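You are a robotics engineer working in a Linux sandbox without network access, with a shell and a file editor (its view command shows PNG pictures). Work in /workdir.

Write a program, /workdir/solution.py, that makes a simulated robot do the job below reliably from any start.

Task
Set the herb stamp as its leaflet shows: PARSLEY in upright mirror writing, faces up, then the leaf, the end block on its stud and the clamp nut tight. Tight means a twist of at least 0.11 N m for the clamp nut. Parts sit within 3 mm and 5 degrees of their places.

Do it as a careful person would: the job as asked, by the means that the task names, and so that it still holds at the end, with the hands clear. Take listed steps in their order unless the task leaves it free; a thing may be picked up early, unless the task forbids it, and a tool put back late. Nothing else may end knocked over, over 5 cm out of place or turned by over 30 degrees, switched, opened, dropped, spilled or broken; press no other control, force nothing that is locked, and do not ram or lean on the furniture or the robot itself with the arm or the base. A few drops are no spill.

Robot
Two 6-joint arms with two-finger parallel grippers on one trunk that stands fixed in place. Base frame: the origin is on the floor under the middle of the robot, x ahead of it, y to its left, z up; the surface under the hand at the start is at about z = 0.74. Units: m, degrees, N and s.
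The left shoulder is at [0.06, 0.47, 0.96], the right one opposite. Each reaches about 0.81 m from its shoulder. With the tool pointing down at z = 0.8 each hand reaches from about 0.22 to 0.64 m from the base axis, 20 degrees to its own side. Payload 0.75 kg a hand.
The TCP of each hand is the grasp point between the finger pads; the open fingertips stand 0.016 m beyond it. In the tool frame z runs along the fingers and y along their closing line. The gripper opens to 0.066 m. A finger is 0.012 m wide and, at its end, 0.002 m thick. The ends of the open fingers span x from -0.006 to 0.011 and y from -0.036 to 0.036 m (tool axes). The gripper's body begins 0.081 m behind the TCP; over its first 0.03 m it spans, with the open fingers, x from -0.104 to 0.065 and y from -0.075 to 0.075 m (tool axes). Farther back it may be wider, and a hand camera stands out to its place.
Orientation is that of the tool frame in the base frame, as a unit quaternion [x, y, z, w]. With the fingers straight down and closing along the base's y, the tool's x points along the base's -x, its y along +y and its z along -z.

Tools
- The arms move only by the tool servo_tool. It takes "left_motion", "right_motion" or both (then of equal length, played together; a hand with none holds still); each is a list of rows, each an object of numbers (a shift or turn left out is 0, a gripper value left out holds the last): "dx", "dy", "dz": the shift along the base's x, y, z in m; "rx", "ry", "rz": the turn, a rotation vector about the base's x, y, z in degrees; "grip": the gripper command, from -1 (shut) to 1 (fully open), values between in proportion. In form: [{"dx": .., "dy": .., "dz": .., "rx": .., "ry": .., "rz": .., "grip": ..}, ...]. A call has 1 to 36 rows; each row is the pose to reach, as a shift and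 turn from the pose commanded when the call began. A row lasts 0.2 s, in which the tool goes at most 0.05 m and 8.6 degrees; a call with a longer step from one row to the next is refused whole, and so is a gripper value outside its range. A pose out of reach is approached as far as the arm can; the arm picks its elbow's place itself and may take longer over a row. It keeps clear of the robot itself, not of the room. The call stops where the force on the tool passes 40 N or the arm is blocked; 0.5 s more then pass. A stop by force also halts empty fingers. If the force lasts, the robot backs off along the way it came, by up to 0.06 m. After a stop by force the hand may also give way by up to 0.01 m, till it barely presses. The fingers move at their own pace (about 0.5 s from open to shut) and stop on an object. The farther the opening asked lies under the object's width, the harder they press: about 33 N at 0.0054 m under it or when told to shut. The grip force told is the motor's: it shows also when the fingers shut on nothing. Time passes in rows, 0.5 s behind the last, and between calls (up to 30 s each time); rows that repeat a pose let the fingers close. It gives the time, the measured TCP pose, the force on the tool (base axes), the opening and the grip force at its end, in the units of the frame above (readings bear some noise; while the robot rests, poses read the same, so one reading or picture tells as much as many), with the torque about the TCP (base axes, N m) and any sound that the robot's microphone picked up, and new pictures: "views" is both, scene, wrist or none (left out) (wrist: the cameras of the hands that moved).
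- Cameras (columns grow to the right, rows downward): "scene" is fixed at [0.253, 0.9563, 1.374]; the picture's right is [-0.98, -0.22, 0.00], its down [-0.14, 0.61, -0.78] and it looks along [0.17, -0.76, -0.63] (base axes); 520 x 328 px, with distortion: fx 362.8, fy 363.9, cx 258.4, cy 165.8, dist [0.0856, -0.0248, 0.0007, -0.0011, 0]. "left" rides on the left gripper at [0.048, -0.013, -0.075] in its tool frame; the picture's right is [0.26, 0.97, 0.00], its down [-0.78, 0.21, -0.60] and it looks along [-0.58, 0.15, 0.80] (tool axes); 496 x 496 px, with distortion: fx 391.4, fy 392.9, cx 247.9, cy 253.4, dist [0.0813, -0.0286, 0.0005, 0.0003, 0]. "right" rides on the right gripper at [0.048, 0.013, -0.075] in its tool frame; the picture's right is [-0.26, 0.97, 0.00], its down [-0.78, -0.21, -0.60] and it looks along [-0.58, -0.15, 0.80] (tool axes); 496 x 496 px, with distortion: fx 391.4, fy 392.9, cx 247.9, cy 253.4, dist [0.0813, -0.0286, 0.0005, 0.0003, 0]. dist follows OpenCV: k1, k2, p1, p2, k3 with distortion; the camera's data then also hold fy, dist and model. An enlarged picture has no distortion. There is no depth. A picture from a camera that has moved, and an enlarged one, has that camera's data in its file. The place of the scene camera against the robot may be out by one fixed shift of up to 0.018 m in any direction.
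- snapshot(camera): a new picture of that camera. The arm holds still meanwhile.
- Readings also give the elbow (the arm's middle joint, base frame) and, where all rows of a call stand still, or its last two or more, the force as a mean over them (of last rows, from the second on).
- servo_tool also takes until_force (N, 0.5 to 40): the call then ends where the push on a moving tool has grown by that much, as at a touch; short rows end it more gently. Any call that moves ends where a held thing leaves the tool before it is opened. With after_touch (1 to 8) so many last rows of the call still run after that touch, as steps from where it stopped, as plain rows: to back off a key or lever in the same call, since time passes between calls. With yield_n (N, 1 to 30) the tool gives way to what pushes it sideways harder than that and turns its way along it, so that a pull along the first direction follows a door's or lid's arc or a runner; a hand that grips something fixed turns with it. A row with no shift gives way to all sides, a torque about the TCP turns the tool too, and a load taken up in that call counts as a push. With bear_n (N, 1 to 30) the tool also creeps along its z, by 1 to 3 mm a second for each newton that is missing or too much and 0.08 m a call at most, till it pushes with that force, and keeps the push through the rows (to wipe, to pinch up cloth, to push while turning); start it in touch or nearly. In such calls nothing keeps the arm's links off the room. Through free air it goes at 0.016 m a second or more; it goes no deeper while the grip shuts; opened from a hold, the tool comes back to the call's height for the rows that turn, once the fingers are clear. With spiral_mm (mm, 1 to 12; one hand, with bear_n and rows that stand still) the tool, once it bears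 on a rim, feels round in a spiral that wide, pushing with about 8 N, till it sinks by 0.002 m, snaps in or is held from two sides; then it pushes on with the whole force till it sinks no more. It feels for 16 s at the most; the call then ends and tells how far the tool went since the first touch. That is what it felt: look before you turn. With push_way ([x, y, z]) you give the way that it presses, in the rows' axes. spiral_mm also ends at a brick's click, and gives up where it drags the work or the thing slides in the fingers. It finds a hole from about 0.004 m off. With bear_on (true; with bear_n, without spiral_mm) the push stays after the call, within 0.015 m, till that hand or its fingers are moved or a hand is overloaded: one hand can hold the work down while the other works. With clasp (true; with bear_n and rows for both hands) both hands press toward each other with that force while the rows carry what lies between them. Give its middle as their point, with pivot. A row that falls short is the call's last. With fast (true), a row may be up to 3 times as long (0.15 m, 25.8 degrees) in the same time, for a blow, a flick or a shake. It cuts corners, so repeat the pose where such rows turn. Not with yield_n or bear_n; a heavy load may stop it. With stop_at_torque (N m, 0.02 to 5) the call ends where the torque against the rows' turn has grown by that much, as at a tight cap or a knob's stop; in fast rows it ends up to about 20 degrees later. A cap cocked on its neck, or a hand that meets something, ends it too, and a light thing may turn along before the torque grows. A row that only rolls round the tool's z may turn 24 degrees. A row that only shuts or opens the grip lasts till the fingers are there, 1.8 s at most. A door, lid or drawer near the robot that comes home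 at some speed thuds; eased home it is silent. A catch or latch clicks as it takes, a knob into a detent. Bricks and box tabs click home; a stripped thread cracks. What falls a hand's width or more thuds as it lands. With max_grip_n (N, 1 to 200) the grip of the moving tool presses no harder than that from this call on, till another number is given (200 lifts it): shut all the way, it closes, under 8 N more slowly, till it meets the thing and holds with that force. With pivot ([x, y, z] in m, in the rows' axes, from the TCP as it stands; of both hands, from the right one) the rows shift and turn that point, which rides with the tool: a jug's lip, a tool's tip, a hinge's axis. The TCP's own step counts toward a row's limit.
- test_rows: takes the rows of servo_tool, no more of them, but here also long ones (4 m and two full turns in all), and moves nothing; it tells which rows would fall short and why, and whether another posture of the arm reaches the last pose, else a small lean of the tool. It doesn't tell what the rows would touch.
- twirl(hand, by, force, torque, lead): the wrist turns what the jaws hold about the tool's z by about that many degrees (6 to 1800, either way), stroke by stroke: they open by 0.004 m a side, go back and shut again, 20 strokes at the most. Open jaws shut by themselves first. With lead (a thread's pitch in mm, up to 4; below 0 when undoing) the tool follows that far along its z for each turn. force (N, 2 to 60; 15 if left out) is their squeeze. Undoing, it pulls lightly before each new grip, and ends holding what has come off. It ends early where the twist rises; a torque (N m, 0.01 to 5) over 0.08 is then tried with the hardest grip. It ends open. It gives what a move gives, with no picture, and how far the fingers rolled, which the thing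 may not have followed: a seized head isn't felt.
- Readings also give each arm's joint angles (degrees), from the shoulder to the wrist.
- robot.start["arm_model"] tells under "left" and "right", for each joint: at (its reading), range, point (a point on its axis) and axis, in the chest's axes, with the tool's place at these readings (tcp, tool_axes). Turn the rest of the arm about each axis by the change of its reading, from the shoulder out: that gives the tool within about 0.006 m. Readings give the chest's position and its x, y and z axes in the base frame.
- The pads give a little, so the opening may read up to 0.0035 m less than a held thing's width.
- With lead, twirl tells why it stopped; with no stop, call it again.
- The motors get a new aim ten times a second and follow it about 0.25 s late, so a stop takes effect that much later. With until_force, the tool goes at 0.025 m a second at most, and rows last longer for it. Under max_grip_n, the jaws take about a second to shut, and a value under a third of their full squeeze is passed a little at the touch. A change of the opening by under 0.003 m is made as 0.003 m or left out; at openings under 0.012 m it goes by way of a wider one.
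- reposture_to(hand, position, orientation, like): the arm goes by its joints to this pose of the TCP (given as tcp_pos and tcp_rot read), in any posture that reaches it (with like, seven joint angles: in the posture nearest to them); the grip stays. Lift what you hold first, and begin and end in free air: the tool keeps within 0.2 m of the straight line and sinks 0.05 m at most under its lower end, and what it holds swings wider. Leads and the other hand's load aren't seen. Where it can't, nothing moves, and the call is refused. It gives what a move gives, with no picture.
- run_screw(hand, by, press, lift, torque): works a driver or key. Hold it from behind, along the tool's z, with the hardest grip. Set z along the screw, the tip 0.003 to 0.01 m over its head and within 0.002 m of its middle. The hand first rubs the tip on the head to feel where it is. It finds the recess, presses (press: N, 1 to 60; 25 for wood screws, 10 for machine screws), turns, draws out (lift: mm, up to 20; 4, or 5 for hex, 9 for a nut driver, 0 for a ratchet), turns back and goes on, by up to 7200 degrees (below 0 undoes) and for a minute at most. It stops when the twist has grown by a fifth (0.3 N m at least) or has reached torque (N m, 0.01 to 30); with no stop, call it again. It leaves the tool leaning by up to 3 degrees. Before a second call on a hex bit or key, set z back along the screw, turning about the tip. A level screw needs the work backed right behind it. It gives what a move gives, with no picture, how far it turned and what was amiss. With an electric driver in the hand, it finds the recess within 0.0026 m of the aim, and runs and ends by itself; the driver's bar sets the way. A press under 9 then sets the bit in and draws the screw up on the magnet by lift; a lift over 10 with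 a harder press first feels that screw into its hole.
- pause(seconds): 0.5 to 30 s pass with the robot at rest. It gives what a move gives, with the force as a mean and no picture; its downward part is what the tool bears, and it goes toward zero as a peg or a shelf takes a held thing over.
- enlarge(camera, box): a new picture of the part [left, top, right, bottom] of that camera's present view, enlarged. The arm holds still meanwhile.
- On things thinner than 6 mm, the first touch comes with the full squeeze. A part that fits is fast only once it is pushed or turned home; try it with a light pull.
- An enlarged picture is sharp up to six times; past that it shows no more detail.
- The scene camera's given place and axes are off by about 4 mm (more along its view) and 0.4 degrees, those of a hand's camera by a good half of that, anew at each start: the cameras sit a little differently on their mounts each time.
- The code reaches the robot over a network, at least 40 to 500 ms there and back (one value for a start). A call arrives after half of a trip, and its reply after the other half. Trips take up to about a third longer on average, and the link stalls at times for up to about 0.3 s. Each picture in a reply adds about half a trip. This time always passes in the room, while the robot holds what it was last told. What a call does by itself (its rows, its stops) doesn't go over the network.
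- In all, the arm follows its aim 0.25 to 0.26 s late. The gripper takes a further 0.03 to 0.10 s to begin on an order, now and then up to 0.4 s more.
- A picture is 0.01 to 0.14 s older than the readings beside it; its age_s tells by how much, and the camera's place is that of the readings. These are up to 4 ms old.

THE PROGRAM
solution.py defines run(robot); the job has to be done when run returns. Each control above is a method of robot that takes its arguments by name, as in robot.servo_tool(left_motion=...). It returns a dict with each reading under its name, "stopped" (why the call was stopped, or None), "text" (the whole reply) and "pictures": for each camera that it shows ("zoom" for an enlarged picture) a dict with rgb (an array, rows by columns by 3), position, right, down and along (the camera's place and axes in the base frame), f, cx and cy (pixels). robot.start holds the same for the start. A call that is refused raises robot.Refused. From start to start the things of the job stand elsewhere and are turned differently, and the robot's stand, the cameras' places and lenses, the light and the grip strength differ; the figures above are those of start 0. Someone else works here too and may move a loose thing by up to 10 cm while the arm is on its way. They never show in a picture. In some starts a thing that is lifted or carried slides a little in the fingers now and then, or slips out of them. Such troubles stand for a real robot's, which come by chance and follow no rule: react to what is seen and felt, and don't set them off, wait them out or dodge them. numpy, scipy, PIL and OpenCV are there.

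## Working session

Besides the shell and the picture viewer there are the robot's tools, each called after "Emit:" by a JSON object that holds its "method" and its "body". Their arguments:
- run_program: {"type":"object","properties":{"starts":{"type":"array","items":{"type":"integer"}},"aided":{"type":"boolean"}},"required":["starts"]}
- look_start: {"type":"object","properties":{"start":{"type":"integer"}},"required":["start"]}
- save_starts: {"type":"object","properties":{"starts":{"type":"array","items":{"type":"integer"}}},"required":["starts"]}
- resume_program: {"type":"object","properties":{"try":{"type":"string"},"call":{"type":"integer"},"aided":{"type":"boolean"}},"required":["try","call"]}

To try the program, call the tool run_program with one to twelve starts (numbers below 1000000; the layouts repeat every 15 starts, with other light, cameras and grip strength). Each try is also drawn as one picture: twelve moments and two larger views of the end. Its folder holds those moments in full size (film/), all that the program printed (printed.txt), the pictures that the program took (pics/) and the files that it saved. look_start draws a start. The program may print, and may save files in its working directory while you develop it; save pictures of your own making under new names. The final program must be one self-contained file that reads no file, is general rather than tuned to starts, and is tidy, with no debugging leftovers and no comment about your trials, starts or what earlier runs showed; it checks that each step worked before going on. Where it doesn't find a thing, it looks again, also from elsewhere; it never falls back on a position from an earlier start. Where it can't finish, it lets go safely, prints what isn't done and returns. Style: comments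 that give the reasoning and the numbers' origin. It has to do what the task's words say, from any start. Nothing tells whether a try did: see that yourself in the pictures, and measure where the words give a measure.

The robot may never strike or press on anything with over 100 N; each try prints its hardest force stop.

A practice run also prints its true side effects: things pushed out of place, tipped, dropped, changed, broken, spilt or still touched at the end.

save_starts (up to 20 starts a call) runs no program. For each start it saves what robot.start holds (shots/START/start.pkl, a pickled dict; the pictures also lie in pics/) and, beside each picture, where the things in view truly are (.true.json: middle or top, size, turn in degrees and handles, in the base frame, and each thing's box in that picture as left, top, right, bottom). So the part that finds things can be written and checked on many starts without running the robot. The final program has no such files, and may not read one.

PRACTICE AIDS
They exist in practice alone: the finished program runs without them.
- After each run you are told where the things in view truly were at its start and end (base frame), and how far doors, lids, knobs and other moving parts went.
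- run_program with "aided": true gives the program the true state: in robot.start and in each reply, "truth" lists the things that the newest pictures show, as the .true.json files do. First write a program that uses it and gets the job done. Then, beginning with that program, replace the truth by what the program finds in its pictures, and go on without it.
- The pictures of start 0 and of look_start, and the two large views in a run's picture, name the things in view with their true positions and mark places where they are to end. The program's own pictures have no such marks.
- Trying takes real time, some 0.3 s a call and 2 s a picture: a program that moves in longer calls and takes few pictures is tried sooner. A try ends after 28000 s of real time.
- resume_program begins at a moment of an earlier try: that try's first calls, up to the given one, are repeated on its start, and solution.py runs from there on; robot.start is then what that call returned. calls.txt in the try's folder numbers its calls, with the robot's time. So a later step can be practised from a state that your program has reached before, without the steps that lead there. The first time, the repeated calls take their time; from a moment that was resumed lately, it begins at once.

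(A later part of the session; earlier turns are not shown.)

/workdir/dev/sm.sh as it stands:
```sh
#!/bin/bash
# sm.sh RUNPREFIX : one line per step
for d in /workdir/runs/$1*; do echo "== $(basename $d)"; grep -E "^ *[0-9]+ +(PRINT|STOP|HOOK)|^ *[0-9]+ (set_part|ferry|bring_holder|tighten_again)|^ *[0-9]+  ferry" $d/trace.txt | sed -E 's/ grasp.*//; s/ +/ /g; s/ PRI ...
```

Emit:
{"method": "run_program", "body": {"starts": [148,149,150,151,152,153,154,155], "aided": true}}

```text
start 148: the program ran to its end; ended at 1163 s after 495 calls; force stops 0; side effects: none; picture: runs/033_start148/film.png
truly, at the start (base frame, m): stamp holder middle [0.496, -0.102, 0.758], turned -26.0 degrees; letter e block middle [0.784, 0.43, 0.755], turned -92.0 degrees; letter s block middle [0.553, 0.041, 0.755], turned -45.0 degrees; letter a block middle [0.784, 0.366, 0.755], turned 99.0 degrees; letter p block middle [0.65, 0.107, 0.755], turned 170.0 degrees; leaf block middle [0.461, 0.216, 0.755], turned 66.0 degrees; letter y block middle [0.509, 0.238, 0.755], turned -39.0 degrees; letter r block middle [0.656, 0.429, 0.755], turned -40.0 degrees; letter l block middle [0.453, 0.282, 0.755], turned 162.0 degrees; end block middle [0.604, 0.162, 0.748], turned 34.0 degrees; clamp nut middle [0.492, 0.109, 0.746], turned -133.0 degrees; letter f block middle [0.587, 0.363, 0.763], turned -90.0 degrees; letter t block middle [0.639, 0.279, 0.763], turned -90.0 degrees; letter board middle [0.639, 0.3, 0.746], turned -90.0 degrees; letter b block middle [0.691, 0.321, 0.763], turned -90.0 degrees; letter v block middle [0.691, 0.237, 0.763], turned -90.0 degrees
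truly, at the end (base frame, m): stamp holder middle [0.347, 0.009, 0.758], turned 32.0 degrees; letter e block middle [0.347, 0.009, 0.763], turned 31.0 degrees; letter s block middle [0.376, 0.027, 0.763], turned 31.0 degrees; letter a block middle [0.405, 0.044, 0.763], turned 31.0 degrees; letter p block middle [0.419, 0.054, 0.763], turned 31.0 degrees; leaf block middle [0.318, -0.009, 0.763], turned 31.0 degrees; letter y block middle [0.332, 0.0, 0.763], turned 31.0 degrees; letter r block middle [0.39, 0.036, 0.763], turned 31.0 degrees; letter l block middle [0.361, 0.018, 0.763], turned 31.0 degrees; end block middle [0.287, -0.028, 0.756], turned 32.0 degrees; clamp nut middle [0.275, -0.038, 0.78], turned -119.0 degrees; ribbon die middle [0.549, -0.56, 0.747], turned -90.0 degrees; clover die middle [0.559, -0.64, 0.747], turned -90.0 degrees; square die middle [0.564, -0.72, 0.747], turned -90.0 degrees; bridge bar middle [0.539, -0.405, 0.746], turned -87.0 degrees; piston middle [0.641, -0.605, 0.753], turned -90.0 degrees
Not done, as the clamp nut is nowhere to be seen. Still to be set: clamp nut
calls 496 sim 1162 real 618 cpu 101

start 149: the program ran to its end; ended at 1096 s after 461 calls; force stops 0; side effects: none; picture: runs/033_start149/film.png
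truly, at the start (base frame, m): stamp holder middle [0.385, 0.156, 0.758], turned 12.0 degrees; letter e block middle [0.388, 0.281, 0.755], turned -21.0 degrees; letter s block middle [0.356, 0.364, 0.755], turned -32.0 degrees; letter a block middle [0.67, 0.465, 0.755], turned 136.0 degrees; letter p block middle [0.632, 0.219, 0.755], turned 3.0 degrees; leaf block middle [0.402, 0.0, 0.755], turned -46.0 degrees; letter y block middle [0.598, 0.116, 0.755], turned -146.0 degrees; letter r block middle [0.295, 0.294, 0.755], turned -87.0 degrees; letter l block middle [0.558, 0.041, 0.755], turned 83.0 degrees; end block middle [0.464, 0.036, 0.748], turned 72.0 degrees; clamp nut middle [0.437, -0.075, 0.746], turned 36.0 degrees; letter f block middle [0.487, 0.413, 0.763], turned -90.0 degrees; letter t block middle [0.539, 0.329, 0.763], turned -90.0 degrees; thumb nut middle [0.444, -0.22, 0.747], turned -90.0 degrees; letter board middle [0.539, 0.35, 0.746], turned -90.0 degrees; letter v block middle [0.591, 0.287, 0.763], turned -90.0 degrees
truly, at the end (base frame, m): stamp holder middle [0.386, 0.158, 0.758], turned 11.0 degrees; letter e block middle [0.385, 0.158, 0.763], turned 11.0 degrees; letter s block middle [0.418, 0.164, 0.763], turned 11.0 degrees; letter a block middle [0.452, 0.171, 0.763], turned 11.0 degrees; letter p block middle [0.468, 0.174, 0.763], turned 11.0 degrees; leaf block middle [0.351, 0.151, 0.763], turned 11.0 degrees; letter y block middle [0.368, 0.155, 0.763], turned 11.0 degrees; letter r block middle [0.435, 0.167, 0.763], turned 11.0 degrees; letter l block middle [0.401, 0.161, 0.763], turned 11.0 degrees; end block middle [0.316, 0.145, 0.756], turned 10.0 degrees; clamp nut middle [0.304, 0.143, 0.77], turned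 37.0 degrees; clover die middle [0.459, -0.59, 0.747], turned -90.0 degrees; ribbon die middle [0.449, -0.51, 0.747], turned -90.0 degrees; square die middle [0.464, -0.67, 0.747], turned -90.0 degrees; piston middle [0.541, -0.555, 0.753], turned -90.0 degrees; clay slug middle [0.629, -0.615, 0.767], turned -90.0 degrees
The stamp is set and the clamp nut is tight.
calls 462 sim 1095 real 615 cpu 82

start 150: the program ran to its end; ended at 2572 s after 1196 calls; force stops 0; side effects: none; picture: runs/033_start150/film.png
truly, at the start (base frame, m): stamp holder middle [0.312, 0.168, 0.758], turned -68.0 degrees; letter e block middle [0.596, 0.322, 0.755], turned 114.0 degrees; letter s block middle [0.563, 0.14, 0.755], turned 133.0 degrees; letter a block middle [0.551, 0.321, 0.755], turned -51.0 degrees; letter p block middle [0.635, 0.215, 0.762], turned -150.0 degrees; leaf block middle [0.503, 0.616, 0.755], turned -22.0 degrees; letter y block middle [0.432, 0.089, 0.755], turned 146.0 degrees; letter r block middle [0.49, 0.275, 0.755], turned 113.0 degrees; letter l block middle [0.538, 0.21, 0.755], turned -138.0 degrees; end block middle [0.482, 0.178, 0.748], turned 108.0 degrees; clamp nut middle [0.496, -0.024, 0.746], turned -22.0 degrees; thumb nut middle [0.444, -0.12, 0.747], turned -90.0 degrees; thumb nut middle [0.514, -0.11, 0.747], turned -90.0 degrees; letter t block middle [0.539, 0.429, 0.763], turned -90.0 degrees; letter v block middle [0.591, 0.387, 0.763], turned -90.0 degrees; letter board middle [0.539, 0.45, 0.746], turned -90.0 degrees
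truly, at the end (base frame, m): stamp holder middle [0.311, 0.148, 0.758], turned -99.0 degrees; letter e block middle [0.365, 0.24, 0.755], turned -71.0 degrees; letter s block middle [0.306, 0.115, 0.763], turned -99.0 degrees; letter a block middle [0.3, 0.081, 0.763], turned -99.0 degrees; letter p block middle [0.298, 0.064, 0.763], turned -99.0 degrees; leaf block middle [0.503, 0.616, 0.755], turned -22.0 degrees; letter r block middle [0.303, 0.098, 0.763], turned -99.0 degrees; end block middle [0.482, 0.178, 0.748], turned 108.0 degrees; clamp nut middle [0.496, -0.024, 0.746], turned -22.0 degrees; square die middle [0.464, -0.57, 0.747], turned -90.0 degrees; letter f block middle [0.487, 0.513, 0.763], turned -90.0 degrees; clover die middle [0.459, -0.49, 0.747], turned -90.0 degrees; ribbon die middle [0.449, -0.41, 0.747], turned -90.0 degrees; letter t block middle [0.539, 0.429, 0.763], turned -90.0 degrees; letter board middle [0.539, 0.45, 0.746], turned -90.0 degrees; piston middle [0.541, -0.455, 0.753], turned -90.0 degrees
Not done, as too much went wrong. Still to be set: E, Y, leaf, end block, clamp nut
calls 1197 sim 2572 real 1284 cpu 333

start 151: the program ran to its end; ended at 1118 s after 448 calls; force stops 0; side effects: none; picture: runs/033_start151/film.png
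truly, at the start (base frame, m): stamp holder middle [0.491, 0.045, 0.758], turned 6.0 degrees; letter e block middle [0.579, 0.122, 0.755], turned -44.0 degrees; letter s block middle [0.414, 0.149, 0.755], turned -45.0 degrees; letter a block middle [0.346, 0.181, 0.755], turned 143.0 degrees; letter p block middle [0.403, 0.108, 0.755], turned 11.0 degrees; leaf block middle [0.528, 0.117, 0.755], turned -3.0 degrees; letter y block middle [0.662, 0.36, 0.755], turned 97.0 degrees; letter r block middle [0.416, 0.255, 0.755], turned 37.0 degrees; letter l block middle [0.481, -0.085, 0.755], turned 95.0 degrees; end block middle [0.429, -0.041, 0.748], turned -166.0 degrees; clamp nut middle [0.466, -0.145, 0.746], turned 164.0 degrees; letter f block middle [0.487, 0.313, 0.763], turned -90.0 degrees; letter t block middle [0.539, 0.229, 0.763], turned -90.0 degrees; letter board middle [0.539, 0.25, 0.746], turned -90.0 degrees; letter b block middle [0.591, 0.271, 0.763], turned -90.0 degrees; letter v block middle [0.591, 0.187, 0.763], turned -90.0 degrees
truly, at the end (base frame, m): stamp holder middle [0.383, 0.054, 0.758], turned 30.0 degrees; letter e block middle [0.382, 0.053, 0.763], turned 29.0 degrees; letter s block middle [0.412, 0.07, 0.763], turned 29.0 degrees; letter a block middle [0.441, 0.087, 0.763], turned 29.0 degrees; letter p block middle [0.456, 0.095, 0.763], turned 29.0 degrees; leaf block middle [0.352, 0.036, 0.763], turned 29.0 degrees; letter y block middle [0.367, 0.045, 0.763], turned 29.0 degrees; letter r block middle [0.427, 0.078, 0.763], turned 29.0 degrees; letter l block middle [0.397, 0.062, 0.763], turned 29.0 degrees; end block middle [0.321, 0.018, 0.756], turned 29.0 degrees; clamp nut middle [0.31, 0.013, 0.77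], turned -119.0 degrees; ribbon die middle [0.449, -0.61, 0.747], turned -90.0 degrees; clover die middle [0.459, -0.69, 0.747], turned -90.0 degrees; piston middle [0.541, -0.655, 0.753], turned -90.0 degrees; extruder barrel middle [0.629, -0.62, 0.78], turned -90.0 degrees; letter f block middle [0.487, 0.313, 0.763], turned -90.0 degrees
The stamp is set and the clamp nut is tight.
calls 449 sim 1118 real 616 cpu 82

start 152: the program ran to its end; ended at 1214 s after 473 calls; force stops 0; side effects: none; picture: runs/033_start152/film.png
truly, at the start (base frame, m): stamp holder middle [0.396, -0.064, 0.758], turned -164.0 degrees; letter e block middle [0.427, 0.174, 0.755], turned -78.0 degrees; letter s block middle [0.493, 0.341, 0.755], turned -112.0 degrees; letter a block middle [0.602, -0.142, 0.762], turned -51.0 degrees; letter p block middle [0.403, 0.253, 0.755], turned -110.0 degrees; leaf block middle [0.543, -0.06, 0.755], turned 155.0 degrees; letter y block middle [0.441, -0.168, 0.755], turned 87.0 degrees; letter r block middle [0.646, 0.08, 0.755], turned 172.0 degrees; letter l block middle [0.69, 0.17, 0.755], turned 34.0 degrees; end block middle [0.332, 0.039, 0.748], turned 90.0 degrees; clamp nut middle [0.49, -0.297, 0.746], turned -120.0 degrees; letter f block middle [0.487, 0.213, 0.763], turned -90.0 degrees; letter t block middle [0.539, 0.129, 0.763], turned -90.0 degrees; letter board middle [0.539, 0.15, 0.746], turned -90.0 degrees; letter b block middle [0.591, 0.171, 0.763], turned -90.0 degrees; letter v block middle [0.591, 0.087, 0.763], turned -90.0 degrees
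truly, at the end (base frame, m): stamp holder middle [0.38, -0.119, 0.758], turned -176.0 degrees; letter e block middle [0.381, -0.119, 0.763], turned -176.0 degrees; letter s block middle [0.346, -0.122, 0.763], turned -176.0 degrees; letter a block middle [0.312, -0.124, 0.763], turned -176.0 degrees; letter p block middle [0.295, -0.125, 0.763], turned -176.0 degrees; leaf block middle [0.415, -0.117, 0.763], turned -176.0 degrees; letter y block middle [0.398, -0.118, 0.763], turned -176.0 degrees; letter r block middle [0.329, -0.123, 0.763], turned -176.0 degrees; letter l block middle [0.363, -0.121, 0.763], turned -176.0 degrees; end block middle [0.45, -0.114, 0.756], turned -176.0 degrees; clamp nut middle [0.462, -0.113, 0.77], turned 49.0 degrees; bridge bar middle [0.439, -0.555, 0.746], turned -87.0 degrees; ribbon die middle [0.449, -0.71, 0.747], turned -90.0 degrees; clover die middle [0.459, -0.79, 0.747], turned -90.0 degrees; piston middle [0.541, -0.755, 0.753], turned -90.0 degrees; thumb nut middle [0.514, -0.41, 0.747], turned -90.0 degrees
The stamp is set and the clamp nut is tight.
calls 474 sim 1213 real 636 cpu 86

start 153: the program ran to its end; ended at 1005 s after 421 calls; force stops 0; side effects: none; picture: runs/033_start153/film.png
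truly, at the start (base frame, m): stamp holder middle [0.373, -0.034, 0.758], turned 15.0 degrees; letter e block middle [0.77, 0.401, 0.755], turned 93.0 degrees; letter s block middle [0.582, 0.121, 0.755], turned 75.0 degrees; letter a block middle [0.657, 0.107, 0.755], turned 134.0 degrees; letter p block middle [0.564, 0.057, 0.755], turned 13.0 degrees; leaf block middle [0.429, 0.321, 0.755], turned -29.0 degrees; letter y block middle [0.354, 0.199, 0.755], turned 16.0 degrees; letter r block middle [0.706, 0.337, 0.755], turned -153.0 degrees; letter l block middle [0.379, 0.324, 0.755], turned -140.0 degrees; end block middle [0.399, 0.106, 0.748], turned -77.0 degrees; clamp nut middle [0.564, 0.173, 0.746], turned -60.0 degrees; letter f block middle [0.537, 0.363, 0.763], turned -90.0 degrees; letter t block middle [0.589, 0.279, 0.763], turned -90.0 degrees; letter board middle [0.589, 0.3, 0.746], turned -90.0 degrees; letter v block middle [0.641, 0.237, 0.763], turned -90.0 degrees; letter b block middle [0.641, 0.321, 0.763], turned -90.0 degrees
truly, at the end (base frame, m): stamp holder middle [0.37, 0.023, 0.758], turned 38.0 degrees; letter e block middle [0.369, 0.023, 0.763], turned 38.0 degrees; letter s block middle [0.396, 0.044, 0.763], turned 38.0 degrees; letter a block middle [0.423, 0.065, 0.763], turned 38.0 degrees; letter p block middle [0.436, 0.076, 0.763], turned 38.0 degrees; leaf block middle [0.343, 0.001, 0.763], turned 38.0 degrees; letter y block middle [0.356, 0.012, 0.763], turned 38.0 degrees; letter r block middle [0.409, 0.054, 0.763], turned 38.0 degrees; letter l block middle [0.383, 0.033, 0.763], turned 38.0 degrees; end block middle [0.315, -0.021, 0.756], turned 38.0 degrees; clamp nut middle [0.305, -0.028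, 0.77], turned 155.0 degrees; ribbon die middle [0.499, -0.56, 0.747], turned -90.0 degrees; clover die middle [0.509, -0.64, 0.747], turned -90.0 degrees; square die middle [0.514, -0.72, 0.747], turned -90.0 degrees; bridge bar middle [0.489, -0.405, 0.746], turned -87.0 degrees; piston middle [0.591, -0.605, 0.753], turned -90.0 degrees
The stamp is set and the clamp nut is tight.
calls 422 sim 1005 real 570 cpu 79

start 154: the program ran to its end; ended at 1162 s after 473 calls; force stops 0; side effects: none; picture: runs/033_start154/film.png
truly, at the start (base frame, m): stamp holder middle [0.421, -0.127, 0.758], turned 54.0 degrees; letter e block middle [0.48, 0.019, 0.755], turned -106.0 degrees; letter s block middle [0.54, -0.02, 0.755], turned 97.0 degrees; letter a block middle [0.403, 0.25, 0.755], turned 26.0 degrees; letter p block middle [0.382, 0.14, 0.755], turned 60.0 degrees; leaf block middle [0.585, -0.03, 0.755], turned -172.0 degrees; letter y block middle [0.443, 0.31, 0.755], turned -89.0 degrees; letter r block middle [0.741, 0.21, 0.755], turned 173.0 degrees; letter l block middle [0.595, -0.114, 0.755], turned 108.0 degrees; end block middle [0.551, -0.184, 0.748], turned 88.0 degrees; clamp nut middle [0.461, -0.301, 0.746], turned -90.0 degrees; thumb nut middle [0.444, -0.42, 0.747], turned -90.0 degrees; letter f block middle [0.487, 0.213, 0.763], turned -90.0 degrees; thumb nut middle [0.514, -0.41, 0.747], turned -90.0 degrees; letter t block middle [0.539, 0.129, 0.763], turned -90.0 degrees; letter board middle [0.539, 0.15, 0.746], turned -90.0 degrees
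truly, at the end (base frame, m): stamp holder middle [0.307, 0.076, 0.758], turned 87.0 degrees; letter e block middle [0.307, 0.076, 0.763], turned 87.0 degrees; letter s block middle [0.309, 0.11, 0.763], turned 87.0 degrees; letter a block middle [0.31, 0.144, 0.763], turned 87.0 degrees; letter p block middle [0.311, 0.161, 0.763], turned 87.0 degrees; leaf block middle [0.306, 0.041, 0.763], turned 87.0 degrees; letter y block middle [0.306, 0.059, 0.763], turned 87.0 degrees; letter r block middle [0.31, 0.127, 0.763], turned 87.0 degrees; letter l block middle [0.308, 0.093, 0.763], turned 87.0 degrees; end block middle [0.304, 0.005, 0.756], turned 87.0 degrees; clamp nut middle [0.303, -0.006, 0.77], turned 43.0 degrees; bridge bar middle [0.439, -0.555, 0.746], turned -87.0 degrees; ribbon die middle [0.449, -0.71, 0.747], turned -90.0 degrees; thumb nut middle [0.444, -0.42, 0.747], turned -90.0 degrees; clover die middle [0.459, -0.79, 0.747], turned -90.0 degrees; piston middle [0.541, -0.755, 0.753], turned -90.0 degrees
The stamp is set and the clamp nut is tight.
calls 474 sim 1162 real 627 cpu 82

start 155: the program ran to its end; ended at 1113 s after 430 calls; force stops 0; side effects: none; picture: runs/033_start155/film.png
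truly, at the start (base frame, m): stamp holder middle [0.545, -0.002, 0.758], turned -95.0 degrees; letter e block middle [0.343, 0.355, 0.755], turned -5.0 degrees; letter s block middle [0.333, 0.13, 0.755], turned -160.0 degrees; letter a block middle [0.681, 0.263, 0.755], turned -127.0 degrees; letter p block middle [0.518, 0.226, 0.755], turned -151.0 degrees; leaf block middle [0.447, 0.036, 0.755], turned 129.0 degrees; letter y block middle [0.347, 0.178, 0.755], turned 163.0 degrees; letter r block middle [0.417, 0.351, 0.755], turned 3.0 degrees; letter l block middle [0.581, 0.153, 0.748], turned 35.0 degrees; end block middle [0.395, 0.293, 0.748], turned -35.0 degrees; clamp nut middle [0.487, -0.136, 0.746], turned -166.0 degrees; letter f block middle [0.487, 0.413, 0.763], turned -90.0 degrees; letter t block middle [0.539, 0.329, 0.763], turned -90.0 degrees; letter board middle [0.539, 0.35, 0.746], turned -90.0 degrees; letter v block middle [0.591, 0.287, 0.763], turned -90.0 degrees; letter b block middle [0.591, 0.371, 0.763], turned -90.0 degrees
truly, at the end (base frame, m): stamp holder middle [0.401, 0.084, 0.758], turned -120.0 degrees; letter e block middle [0.401, 0.085, 0.763], turned -120.0 degrees; letter s block middle [0.384, 0.055, 0.763], turned -120.0 degrees; letter a block middle [0.368, 0.026, 0.763], turned -120.0 degrees; letter p block middle [0.359, 0.011, 0.763], turned -119.0 degrees; leaf block middle [0.418, 0.115, 0.763], turned -120.0 degrees; letter y block middle [0.409, 0.1, 0.763], turned -120.0 degrees; letter r block middle [0.376, 0.04, 0.763], turned -120.0 degrees; letter l block middle [0.393, 0.07, 0.763], turned -120.0 degrees; end block middle [0.435, 0.145, 0.756], turned -120.0 degrees; clamp nut middle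 [0.441, 0.156, 0.77], turned 58.0 degrees; clover die middle [0.459, -0.59, 0.747], turned -90.0 degrees; square die middle [0.464, -0.67, 0.747], turned -90.0 degrees; piston middle [0.541, -0.555, 0.753], turned -90.0 degrees; letter f block middle [0.487, 0.413, 0.763], turned -90.0 degrees; bridge bar middle [0.439, -0.355, 0.746], turned -87.0 degrees
The stamp is set and the clamp nut is tight.
calls 431 sim 1113 real 642 cpu 99
```

```bash
cd /workdir && bash dev/sm.sh 033 60 1500; cat dev/tr.sh
```

```text
== 033_start148
 39 bring_holder;58 !holder is not where it was;58 Looking for the holder;68 bring_holder;88 ferry P;101 + P;123 ferry A;140 + A;162 ferry R;175 + R;194 ferry S;210 + S;232 ferry L;244 + L;269 ferry E;283 + E;307 + Y;330 + leaf;352 ferry end block;366 + end block;386 + clamp nut;407 !clamp nut is not where it was;409 Looking for the clamp nut;493 Not done, as the clamp nut is nowhere to be seen. Still;495 calls 496 sim 1162 real 618 cpu 101;

== 033_start149
 44 ferry P;56 + P;75 ferry A;89 + A;109 ferry R;122 + R;141 + S;159 ferry L;172 + L;195 + E;216 ferry Y;230 + Y;251 + leaf;260 !holder is not where it was;267 Looking for the holder;276 + leaf;296 ferry end block;310 + end block;329 ferry clamp nut;345 + clamp nut;429 STOP stopped in row 3 (left hand): the torque grew by t;453 The clamp nut took a twist of 0.21 N m;458 The stamp is set and the clamp nut is tight.;461 calls 462 sim 1095 real 615 cpu 82;

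== 033_start150
 41 ferry P;53 + P;74 + A;96 + R;122 ferry S;134 + S;157 + L;178 + E;203 !E is not in its place;203 ferry E;210 !fingers missed the E;212 ferry E;215 !E lies otherwise than it seemed to;215 ferry E;219 !E lies otherwise than it seemed to;221 ferry E;227 !fingers missed the E;229 ferry E;235 !fingers missed the E;237 ferry E;240 !E is not where it was;240 Looking for the E;244 ferry E;251 !fingers missed the E;253 ferry E;270 Looking for the E;274 + E;283 !something is in the hand's way;285 + E;294 !something is in the hand's way;296 ferry E;306 !something is in the hand's way;308 ferry E;322 ferry E;334 ferry E;346 ferry E;358 ferry E;372 ferry E;385 ferry E;397 ferry E;409 ferry E;421 ferry E;433 ferry E;445 ferry E;457 ferry E;470 ferry E;483 ferry E;495 ferry E;507 ferry E;519 ferry E;532 ferry E;545 ferry E;557 ferry E;569 ferry E;582 ferry E;595 ferry E;607 ferry E;620 ferry E;633 ferry E;647 ferry E;660 ferry E;673 ferry E;686 ferry E;699 ferry E;711 ferry E;723 ferry E;735 ferry E;747 ferry E;760 ferry E;772 ferry E;784 ferry E;796 ferry E;811 ferry E;823 ferry E;836 ferry E;849 ferry E;862 ferry E;874 ferry E;887 ferry E;899 ferry E;912 ferry E;924 ferry E;936 ferry E;948 ferry E;960 ferry E;972 ferry E;984 ferry E;997 ferry E;1009 ferry E;1023 ferry E;1036 ferry E;1048 ferry E;1060 ferry E;1073 ferry E;1086 ferry E;1099 ferry E;1111 ferry E;1123 ferry E;1137 ferry E;1149 ferry E;1163 ferry E;1178 ferry E;1192 Not done, as too much went wrong. Still to be set: E, Y;11

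== 033_start151
 43 bring_holder;59 ferry P;72 + P;91 ferry A;103 + A;125 + R;145 + S;165 ferry L;180 + L;203 ferry E;216 + E;237 ferry Y;250 + Y;272 + leaf;291 ferry end block;304 + end block;325 ferry clamp nut;341 + clamp nut;414 STOP stopped in row 19 (left hand): the torque grew by ;438 The clamp nut took a twist of 0.20 N m;445 The stamp is set and the clamp nut is tight.;448 calls 449 sim 1118 real 616 cpu 82;

== 033_start152
 35 bring_holder;50 ferry P;66 + P;89 ferry A;102 + A;124 ferry R;133 !R is not where it was;135 Looking for the R;139 ferry R;154 + R;178 ferry S;195 + S;218 ferry L;235 + L;259 ferry E;275 + E;298 + Y;317 ferry leaf;330 + leaf;351 + end block;370 + clamp nut;391 STOP stopped in row 5 (right hand): the held thing left;394 !something is in the hand's way;400 tighten_again;453 STOP stopped in row 17 (right hand): the torque grew by;462 The clamp nut took a twist of 0.23 N m;469 The stamp is set and the clamp nut is tight.;473 calls 474 sim 1213 real 636 cpu 86;

== 033_start153
 41 bring_holder;41 ferry end block;75 ferry P;89 + P;108 ferry A;122 + A;143 ferry R;156 + R;177 ferry S;189 + S;208 + L;230 ferry E;244 + E;265 + Y;284 ferry leaf;288 !leaf lies otherwise than it seemed to;290 + leaf;310 + end block;334 + clamp nut;409 STOP stopped in row 18 (left hand): the torque grew by ;412 The clamp nut took a twist of 0.26 N m;418 The stamp is set and the clamp nut is tight.;421 calls 422 sim 1005 real 570 cpu 79;

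== 033_start154
 44 bring_holder;63 + P;83 + A;85 !A lies otherwise than it seemed to;85 + A;104 ferry R;107 !a pose is out of reach;107 ferry R;124 + R;145 ferry S;161 + S;186 ferry L;202 + L;228 ferry E;241 + E;265 + Y;287 ferry leaf;302 + leaf;328 ferry end block;343 + end block;365 ferry clamp nut;381 + clamp nut;455 STOP stopped in row 13 (left hand): the torque grew by ;463 The clamp nut took a twist of 0.22 N m;470 The stamp is set and the clamp nut is tight.;473 calls 474 sim 1162 real 627 cpu 82;

== 033_start155
 40 bring_holder;40 ferry leaf;75 + P;96 ferry A;109 + A;130 + R;152 + S;172 ferry L;185 Looking for the L;191 + L;214 + E;237 + Y;259 + leaf;281 + end block;300 ferry clamp nut;315 + clamp nut;398 STOP stopped in row 18 (left hand): the torque grew by ;422 The clamp nut took a twist of 0.22 N m;427 The stamp is set and the clamp nut is tight.;430 calls 431 sim 1113 real 642 cpu 99;

#!/bin/bash
# tr.sh RUN from to
d=$(ls -d /workdir/runs/$1* | head -1); [ $1 = re ] && d=/workdir/tmp/re
awk -v a=$2 -v b=$3 '$1>=a && $1<=b' $d/trace.txt | cut -c1-${4:-170}
```

```bash
cd /workdir && bash dev/tr.sh 033_start148 386 412 200; echo; bash dev/tr.sh 033_start150 178 232 200
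```

```text
 386   track holder sup 0.91 seen 0.45 d [0.4 -0.3 0.1|-0.1 0.2 0.0] -> [354.4 5.5 741.6|-0.1 0.2 31.3]
 386   seen holder [354.4   5.6 749.6] y31.3 true [347  10 758] y31 t0
 386   track P sup 0.90 seen 0.44 d [-0.9 0.3 -0.1|-0.0 0.1 0.4] -> [425.6 49.2 749.5|-0.0 0.1 31.7]
 386   sits P True
 386   track A sup 0.77 seen 0.43 d [-0.9 -0.2 -0.1|0.0 0.1 0.5] -> [411.3 40.0 749.5|0.0 0.1 31.8]
 386   sits A True
 386   track R sup 0.87 seen 0.43 d [-0.8 0.0 -0.1|0.2 -0.0 0.9] -> [396.8 31.4 749.4|0.2 -0.0 32.2]
 386   sits R True
 386   track S sup 0.84 seen 0.47 d [-0.7 0.1 -0.2|0.2 0.0 0.6] -> [382.3 22.7 749.4|0.2 0.0 31.9]
 386   sits S True
 386   track L sup 0.90 seen 0.44 d [-0.5 0.5 -0.1|0.3 0.0 0.6] -> [367.8 14.3 749.4|0.3 0.0 31.9]
 386   sits L True
 386   track E sup 0.87 seen 0.58 d [-0.6 -0.2 -0.0|-1.2 -0.0 -1.3] -> [353.5 4.8 749.5|-1.2 -0.0 30.0]
 386   sits E True
 386   track Y sup 0.89 seen 0.53 d [-0.7 0.5 -0.2|0.5 0.4 0.0] -> [338.6 -3.5 749.4|0.5 0.4 31.3]
 386   sits Y True
 386   track leaf sup 0.81 seen 0.79 d [-0.8 -0.2 -0.0|-0.9 0.2 -1.4] -> [324.3 -13.0 749.5|-0.9 0.2 29.9]
 386   sits leaf True
 386   track end block sup 0.71 seen 0.77 d [-1.2 -0.3 0.2|-0.4 -0.0 -0.1] -> [292.8 -32.2 749.8|-0.4 -0.0 31.2]
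 386   sits end block True
 386 set_part clamp nut grasp(left w26 lean0 skew0 along0 cost7)
 386  take clamp nut grasp(left w26 lean0 skew0 along0 cost7)
 387    move l [499.4 104.8 814.8|y120.0 l0.0] off [-0.1 -1.3 -4. ] F [ 4.  -3.2 -0.5] w43.6
 388    track clamp nut sup 0.84 seen 1.00 d [0.7 0.9 0.1|-0.3 -0.4 -0.0] -> [500.3 105.3 740.9|-0.3 -0.4 -0.0]
 388    seen clamp nut [500.3 105.3 746.9] y0.0 true [492 109 746] y-133 t0
 389    move l [500.0 105.8 759.9|y120.0 l0.0] off [0.3 0.5 0.2] F [-2.1  2.7  0.2] w43.6
 390    track clamp nut sup 0.83 seen 1.00 d [-0.0 0.3 1.0|-0.1 -0.5 0.0] -> [500.3 105.6 741.9|-0.1 -0.5 0.0]
 390    seen clamp nut [500.3 105.6 747.9] y0.0 true [492 109 746] y-133 t0
 391    grip 0 w24.0 f33 [501.7 105.1 760.3|y120.0 l0.4]
 391  set_on_stud clamp nut
 391   line_up [-83.0 0.0 38.0|0.0 0.0 0.0] (0.80 0.80 2.00)
 393     move l [282.3 -38.2 818.4|y31.3 l0.0] off [ 1.8  0.  -2.2] F [ 2.1 -3.4 -0.5] w24.0
 394     track clamp nut sup 0.81 seen 0.68 d [-1.2 0.1 0.4|-0.4 1.0 0.0] -> [284.2 -38.1 798.1|-0.4 1.1 31.4]
 394     hold [0.1 0.1 -18.0|-0.4 1.0 0.0] w24.0 at [284.2 -38.1 798.1|-0.4 1.1 31.4] true [277 -35 803] y138 t1
 394     track holder sup 0.82 seen 0.35 d [-3.4 0.2 -0.1|0.9 0.1 -0.1] -> [351.3 4.0 741.5|0.9 0.1 31.2]
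 394     seen holder [351.4   3.9 749.5] y31.2 true [347  10 758] y31 t0
 395     move l [280.2 -39.5 797.5|y31.2 l1.0] off [ 0.6  0.6 -0.1] F [ 0.3  0.6 -0.5] w24.0
 395     rel [-82.2 0.3 37.9|0.2 0.1 -0.3]
 396     track clamp nut sup 0.82 seen 0.68 d [0.0 -0.0 -0.0|-0.1 0.1 0.0] -> [281.0 -38.8 779.4|0.0 0.3 31.0]
 396     hold [0.1 0.1 -18.1|-0.5 1.1 0.0] w24.0 at [281.0 -38.8 779.4|0.0 0.3 31.0] true [274 -35 784] y138 t1
 396     track holder sup 0.92 seen 0.30 d [2.9 -0.1 0.0|-0.0 0.1 -0.0] -> [354.0 5.3 741.5|-0.0 0.1 31.2]
 396     seen holder [354.    5.3 749.5] y31.2 true [347  10 758] y31 t0
 397     move l [282.7 -38.1 797.5|y31.2 l1.2] off [-0.8 -1.1 -0.1] F [-1.3  0.3 -0.8] w24.0
 398     move l [283.1 -37.6 797.6|y31.2 l1.2] off [-0.7 -1.4  0.1] F [ 0.5 -1.1 -0.9] w24.0
 399    move l [282.7 -38.1 790.0|y31.2 l1.2] off [ 0.1 -1.9  4.9] F [-0.7  3.4  8.8] w24.0
 399    rel [-84.0 -1.8 35.4|-0.5 0.2 -0.1]
 400    move l [282.6 -36.1 790.0|y31.2 l1.2] off [ 0.5 -1.1  1.4] F [-0.7 -0.3 -1.5] w24.0
 400    rel [-82.2 0.5 31.9|-0.2 0.0 -0.4]
 400  tighten
 402    roll 162.00 at 161.4 twist 0.02 F [ 0.1  0.4 -1.2] w24.0
 403    grip 38.00 w38.4 f0 [282.8 -41.5 794.7|y133.8 l1.4]
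 406    roll -162.00 at -161.4 twist -0.04 F [ 1.4 -1.2 -1.1] w38.4
 406   grip_nut
 407     track clamp nut sup 0.35 seen 1.00 d [-3.2 -4.6 -1.3|0.4 -0.0 0.0] -> [280.3 -41.5 772.1|0.4 -0.0 0.0]
 407 PRINT Trouble: the clamp nut is not where it was
 407 recover
 408   grip 52.40 w52.0 f0 [282.9 -42.2 797.7|y96.9 l1.4]
 409   move l [281.6 -42.0 852.7|y96.9 l1.4] off [ 0.4 -0.9 -1.3] F [-0.3  1.2  0. ] w52.0
 409  seek clamp nut
 409   PRINT Looking for the clamp nut
 409   look_over [283.4 -36.8 779.3] 130 955.00
 412     move l [280.0 88.8 955.0|y-85.0 l20.0] off [-0.3  1.4 -0.9] F [-1.4  2.2 -0.9] w66.0

 178   track holder sup 0.94 seen 0.71 d [-0.3 -0.3 1.7|-0.9 -0.3 0.1] -> [312.5 166.3 742.6|-0.9 -0.3 -66.0]
 178   seen holder [312.6 166.3 750.6] y-66.0 true [317 162 758] y-67 t0
 178   track P sup 0.94 seen 0.44 d [-0.6 0.4 -0.1|0.0 0.0 0.5] -> [347.1 89.8 750.5|0.0 0.0 -65.5]
 178   sits P True
 178   track A sup 0.76 seen 0.43 d [-0.9 0.4 -0.1|0.0 0.0 0.1] -> [340.1 105.6 750.5|0.0 0.0 -65.8]
 178   sits A True
 178   track R sup 0.87 seen 0.42 d [-0.9 0.5 -0.1|0.1 -0.0 0.5] -> [333.2 121.2 750.5|0.1 -0.0 -65.5]
 178   sits R True
 178   track S sup 0.85 seen 0.49 d [-1.1 0.5 -0.1|-0.0 0.0 0.2] -> [326.3 137.0 750.5|-0.0 0.0 -65.8]
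 178   sits S True
 178   track L sup 0.75 seen 1.00 d [-1.4 -0.1 0.0|-0.7 -0.2 1.1] -> [318.6 152.5 750.6|-0.7 -0.2 -64.9]
 178   sits L True
 178 set_part E grasp(left w22 lean0 skew0 along0 cost0)
 178  take E grasp(left w22 lean0 skew0 along0 cost0)
 180    move l [591.1 331.6 821.4|y114.6 l0.0] off [ 0.3 -0.2 -1. ] F [ 1.5 -0.5  0.8] w40.0
 181    track E sup 0.86 seen 1.00 d [-0.4 1.2 2.1|0.1 0.0 0.4] -> [590.4 330.2 740.3|0.1 0.0 115.0]
 181    seen E [590.4 330.2 755.1] y115.0 true [596 322 755] y114 t0
 182    move l [590.2 330.7 768.5|y115.0 l0.0] off [-1.4 -0.7  1.1] F [-2.2  0.5  0.6] w40.0
 183    track E sup 0.85 seen 1.00 d [-0.0 0.1 -0.1|-0.0 0.2 0.2] -> [590.3 330.1 740.1|-0.0 0.2 115.2]
 183    seen E [590.2 330.2 755. ] y115.2 true [596 322 755] y114 t0
 184    grip 0 w21.1 f23 [589.9 329.4 769.8|y115.1 l0.3]
 184  set_block E
 184   line_up [-7.5 1.8 20.0|9.0 0.0 0.0] (2.50 1.20 2.00)
 186     move l [306.7 172.7 831.0|y-66.0 l9.0] off [ 1.9  0.  -0.2] F [ 0.9 -1.5  0.2] w21.1
 187     track E sup 0.78 seen 0.68 d [-1.1 0.1 0.4|0.1 0.2 0.0] -> [312.9 174.9 801.9|9.3 0.1 -66.0]
 187     hold [-0.4 0.1 -29.3|0.1 0.2 0.0] w21.1 at [312.9 174.9 801.9|9.3 0.1 -66.0] true [315 169 815] y-67 t9
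 187     track holder sup 0.98 seen 0.22 d [0.0 0.6 -1.4|1.4 -0.1 -0.0] -> [313.1 166.6 741.2|1.4 -0.1 -66.0]
 187     seen holder [312.9 166.5 749.2] y-66.0 true [317 162 758] y-67 t0
 188     move l [307.4 171.9 790.2|y-66.0 l8.9] off [-0.6 -0.4  0.7] F [-0.9  0.7  0.5] w21.1
 188     rel [-7.4 1.2 20.7|9.1 0.1 -0.0]
 189     track E sup 0.79 seen 0.68 d [-0.0 0.0 -0.0|0.0 0.0 -0.0] -> [310.9 174.1 761.9|9.2 0.3 -66.0]
 189     hold [-0.4 0.1 -29.3|0.2 0.2 0.0] w21.1 at [310.9 174.1 761.9|9.2 0.3 -66.0] true [313 168 775] y-67 t9
 189     track holder sup 0.85 seen 0.16 d [1.7 0.6 -0.8|2.8 -0.4 -0.1] -> [314.1 165.2 740.4|2.8 -0.4 -66.1]
 189     seen holder [313.8 165.1 748.4] y-66.1 true [317 162 758] y-67 t0
 190    move l [308.3 170.5 783.5|y-66.1 l8.8] off [-0.5 -0.8  0.4] F [-0.6 -0.9  0.8] w21.1
 190    rel [-7.0 1.1 14.6|9.1 0.1 -0.1]
 191    move l [310.8 171.6 778.2|y-66.1 l0.3] off [-0.3  0.5  0.4] F [-2.2  3.1  1.9] w21.1
 191    rel [-8.1 -0.2 8.9|-0.3 0.2 0.0]
 192    track E sup 0.65 seen 0.68 d [-0.2 -0.3 0.5|-0.4 -0.2 -0.1] -> [310.1 172.3 749.9|-0.7 -0.1 -66.2]
 192    hold [-0.6 -0.1 -28.8|-0.3 -0.0 -0.1] w21.1 at [310.1 172.3 749.9|-0.7 -0.1 -66.2] true [315 167 763] y-67 t1
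 192    rel [-8.1 -0.5 9.5|-0.7 -0.1 -0.1]
 193    move l [315.0 162.2 779.2|y-66.0 l0.3] off [-1.5  3.8  0.3] F [-4.6  2.9 -1.1] w21.1
 193    rel [-1.9 0.2 10.3|-0.0 0.8 -0.1]
 194    move l [316.3 159.5 779.2|y-66.0 l0.3] off [-1.1  4.3  1.2] F [-5.5  5.4 -1.3] w21.1
 194    rel [0.6 0.7 11.2|-0.1 0.9 -0.1]
 194  let_go left
 195    move l [315.1 163.8 780.4|y-66.0 l0.9] off [-0.4  0.5  0. ] F [-1.3  0.4 -0.7] w21.1
 196    grip 40.00 w40.0 f0 [314.7 164.3 780.5|y-66.0 l1.1]
 197    move l [315.1 163.3 835.5|y-66.0 l1.1] off [ 1.  -1.  -0.8] F [ 0.4 -1.6 -0.4] w40.0
 197 inspect
 198   move l [291.4 215.3 845.4|y-66.1 l0.0] off [-0.3 -0.5 -0.9] F [ 2.2 -1.5  0.1] w66.0
 199   track holder sup 0.90 seen 0.68 d [0.4 0.1 2.2|-1.1 -0.3 0.1] -> [314.0 164.7 742.6|-1.1 -0.3 -66.0]
 199   seen holder [314.1 164.8 750.6] y-66.0 true [318 161 758] y-67 t0
 199   track P sup 0.91 seen 0.43 d [-0.9 0.4 -0.1|0.0 0.0 0.7] -> [348.5 88.6 750.5|0.0 0.0 -65.3]
 199   sits P True
 199   track A sup 0.77 seen 0.42 d [-1.1 0.3 -0.1|0.0 0.0 0.9] -> [341.4 104.3 750.5|0.0 0.0 -65.1]
 199   sits A True
 199   track R sup 0.85 seen 0.43 d [-1.2 0.3 -0.1|0.1 -0.0 -0.1] -> [334.5 119.9 750.5|0.1 -0.0 -66.1]
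 199   sits R True
 199   track S sup 0.82 seen 0.49 d [-1.3 0.2 -0.2|-0.0 -0.0 0.1] -> [327.5 135.5 750.4|-0.0 -0.0 -65.8]
 199   sits S True
 199   track L sup 0.86 seen 0.42 d [-1.3 -0.0 -0.1|0.1 0.0 0.5] -> [320.3 150.9 750.5|0.1 0.0 -65.5]
 199   sits L True
 199   track E sup 0.32 seen 1.00 d [-2.2 0.7 -0.0|0.6 -0.1 0.4] -> [313.6 167.5 750.5|0.6 -0.1 -65.5]
 199   sits E False
 200   move l [273.4 256.2 847.6|y-66.0 l0.0] off [ 0.5 -1.8  0.3] F [ 0.9 -0.2  0.1] w66.0
 201   track holder sup 0.91 seen 0.74 d [-0.3 0.0 0.0|-0.6 0.0 0.0] -> [314.0 165.1 742.6|-0.6 0.0 -66.0]
 201   seen holder [314.1 165.1 750.6] y-66.0 true [318 161 758] y-67 t0
 201   track E sup 0.32 seen 1.00 d [-2.3 0.5 -0.0|0.3 -0.0 0.3] -> [313.4 167.8 750.6|0.3 -0.0 -65.6]
 201   sits E False
 202   move l [322.3 146.8 847.6|y-66.0 l0.0] off [0.3 0.6 0.5] F [-1.8  2.5 -0.5] w66.0
 203   track holder sup 0.94 seen 0.24 d [-0.3 -0.1 -0.4|-0.0 -0.1 0.0] -> [313.9 165.3 742.2|-0.0 -0.1 -65.9]
 203   seen holder [313.9 165.3 750.2] y-65.9 true [318 161 758] y-67 t0
 203   track E sup 0.28 seen 0.92 d [0.3 0.4 -0.1|0.0 -0.0 -0.2] -> [314.2 165.6 750.1|0.0 -0.0 -66.2]
 203   sits E False
 203  track E sup 0.43 seen 1.00 d [12.7 -0.0 -0.5|0.2 -0.0 1.8] -> [318.8 154.2 749.7|0.2 -0.0 -64.2]
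 203 PRINT Trouble: the E is not in its place
 203 recover
 203 ferry E
 203  take E grasp(left w22 lean-30 skew-18 along0 cost241)
 205    move l [303.1 215.2 814.1|y96.4 l30.0] off [-0.2 -0.2 -0.2] F [-0.2 -0.7 -1. ] w45.0
 206    track None sup 0.72 seen 1.00 d [2.6 0.2 -1.1|-0.5 1.9 3.0] -> [313.5 168.1 760.7|-57.7 -86.4 -8.4]
 206    seen E [307.5 181.7 761.2] y175.1 true [311 178 757] y113 t90
 207    move l [307.0 187.1 769.6|y95.9 l30.0] off [ 0.2 -0.4  1.5] F [-1.2 -0.1  0.3] w45.0
 208    track None sup 0.87 seen 1.00 d [-2.7 0.1 -0.8|0.2 0.2 -0.1] -> [314.0 167.4 758.5|31.0 -89.8 -96.9]
 208    seen E [307.9 181.  758.6] y-96.9 true [311 178 757] y113 t90
 209    move l [307.3 186.4 766.9|y96.1 l30.0] off [0.1 0.3 0.5] F [ 0.6 -0.1 -0.7] w45.3
 210    grip 0 w37.8 f24 [308.6 187.0 767.5|y97.1 l30.2]
 210 PRINT Trouble: the fingers missed the E
 210 recover
 211   grip 51.80 w51.8 f0 [308.5 187.4 767.3|y96.6 l30.1]
 212   move l [305.4 214.8 814.9|y96.6 l30.1] off [-0.3 -0.5  0.3] F [ 0.8 -0.8 -1. ] w51.8
 212 ferry E
 212  take E grasp(left w22 lean35 skew-18 along0 cost218)
 214    move l [304.0 217.6 816.4|y-83.9 l35.0] off [-0.2 -1.1  0.3] F [ 0.4  0.2 -0.4] w45.9
 215    track None sup 0.37 seen 1.00 d [2.3 0.3 -1.3|-6.8 -1.1 -0.9] -> [314.8 166.3 760.8|133.1 -88.6 154.2]
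 215    seen E [304.  213.5 754.1] y-89.3 true [313 172 757] y98 t90
 215 PRINT Trouble: the E lies otherwise than it seemed to
 215 recover
 215 ferry E
 215  take E grasp(left w22 lean-25 skew0 along0 cost245)
 216    move l [307.8 185.8 812.9|y-82.3 l25.0] off [-0.3  1.5 -0.2] F [-1.   1.1  0.4] w39.7
 217    track None sup 0.56 seen 1.00 d [3.1 1.1 11.9|0.4 -0.0 -0.0] -> [302.5 216.2 757.2|163.3 -90.0 -65.3]
 217    seen E [304.6 201.5 757.2] y-65.3 true [313 172 757] y98 t90
 218    move l [305.2 196.9 766.2|y-81.9 l25.0] off [ 0.5 -3.7  6.4] F [-1.3 -1.7 12.4] w39.4
 219    track None sup 0.54 seen 1.00 d [-3.3 -0.2 0.4|0.1 -0.5 -0.3] -> [302.8 215.9 753.8|151.7 -89.4 -53.5]
 219    seen E [310.1 175.1 753.3] y-93.0 true [313 172 757] y10 t90
 219 PRINT Trouble: the E lies otherwise than it seemed to
 219 recover
 220   grip 53.40 w53.3 f0 [306.3 191.5 770.9|y-82.2 l24.3]
 221   move l [308.9 169.0 821.0|y-82.2 l24.3] off [ 0.4  1.  -1.5] F [-0.5  1.2  0.3] w53.3
 221 ferry E
 221  take E grasp(left w22 lean-40 skew-9 along0 cost312)
 223    move l [311.1 217.2 802.3|y88.6 l40.0] off [ 0.2 -1.2  0.4] F [ 0.9 -0.8 -0.1] w42.5
 224    track None sup 0.73 seen 1.00 d [5.0 0.4 -0.3|0.2 -1.8 0.3] -> [312.5 160.1 758.3|-171.0 -88.2 88.9]
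 224    seen E [310.5 174.8 757.8] y88.9 true [313 172 757] y98 t90
 225    move l [310.6 181.6 764.7|y88.9 l40.0] off [0.5 0.1 1. ] F [0.  0.5 0.5] w42.5
 226    track None sup 0.87 seen 1.00 d [-0.1 -0.4 0.8|0.1 -0.6 0.4] -> [312.0 160.8 757.7|-148.9 -89.3 66.8]
 226    seen E [310.  175.5 757.6] y66.8 true [313 172 757] y98 t90
 227    grip 0 w39.4 f22 [312.1 181.4 766.1|y89.4 l40.4]
 227 PRINT Trouble: the fingers missed the E
 227 recover
 228   grip 53.40 w53.6 f0 [312.6 181.3 766.3|y89.1 l40.4]
 229   move l [312.9 217.0 808.1|y89.1 l40.4] off [1.5 0.3 0.1] F [ 2.1 -1.  -1.4] w53.6
 229 ferry E
 229  take E grasp(left w22 lean50 skew-18 along0 cost280)
 231    move l [318.6 224.2 804.5|y-100.1 l50.0] off [1.3 0.3 1.1] F [-0.3  0.2  1.4] w45.6
 232    track None sup 0.69 seen 1.00 d [0.1 -0.6 -1.4|-0.4 -1.5 0.0] -> [311.6 159.3 757.6|-179.8 -88.5 97.3]
 232    seen E [309.7 174.1 757.2] y97.3 true [315 172 757] y95 t90
```

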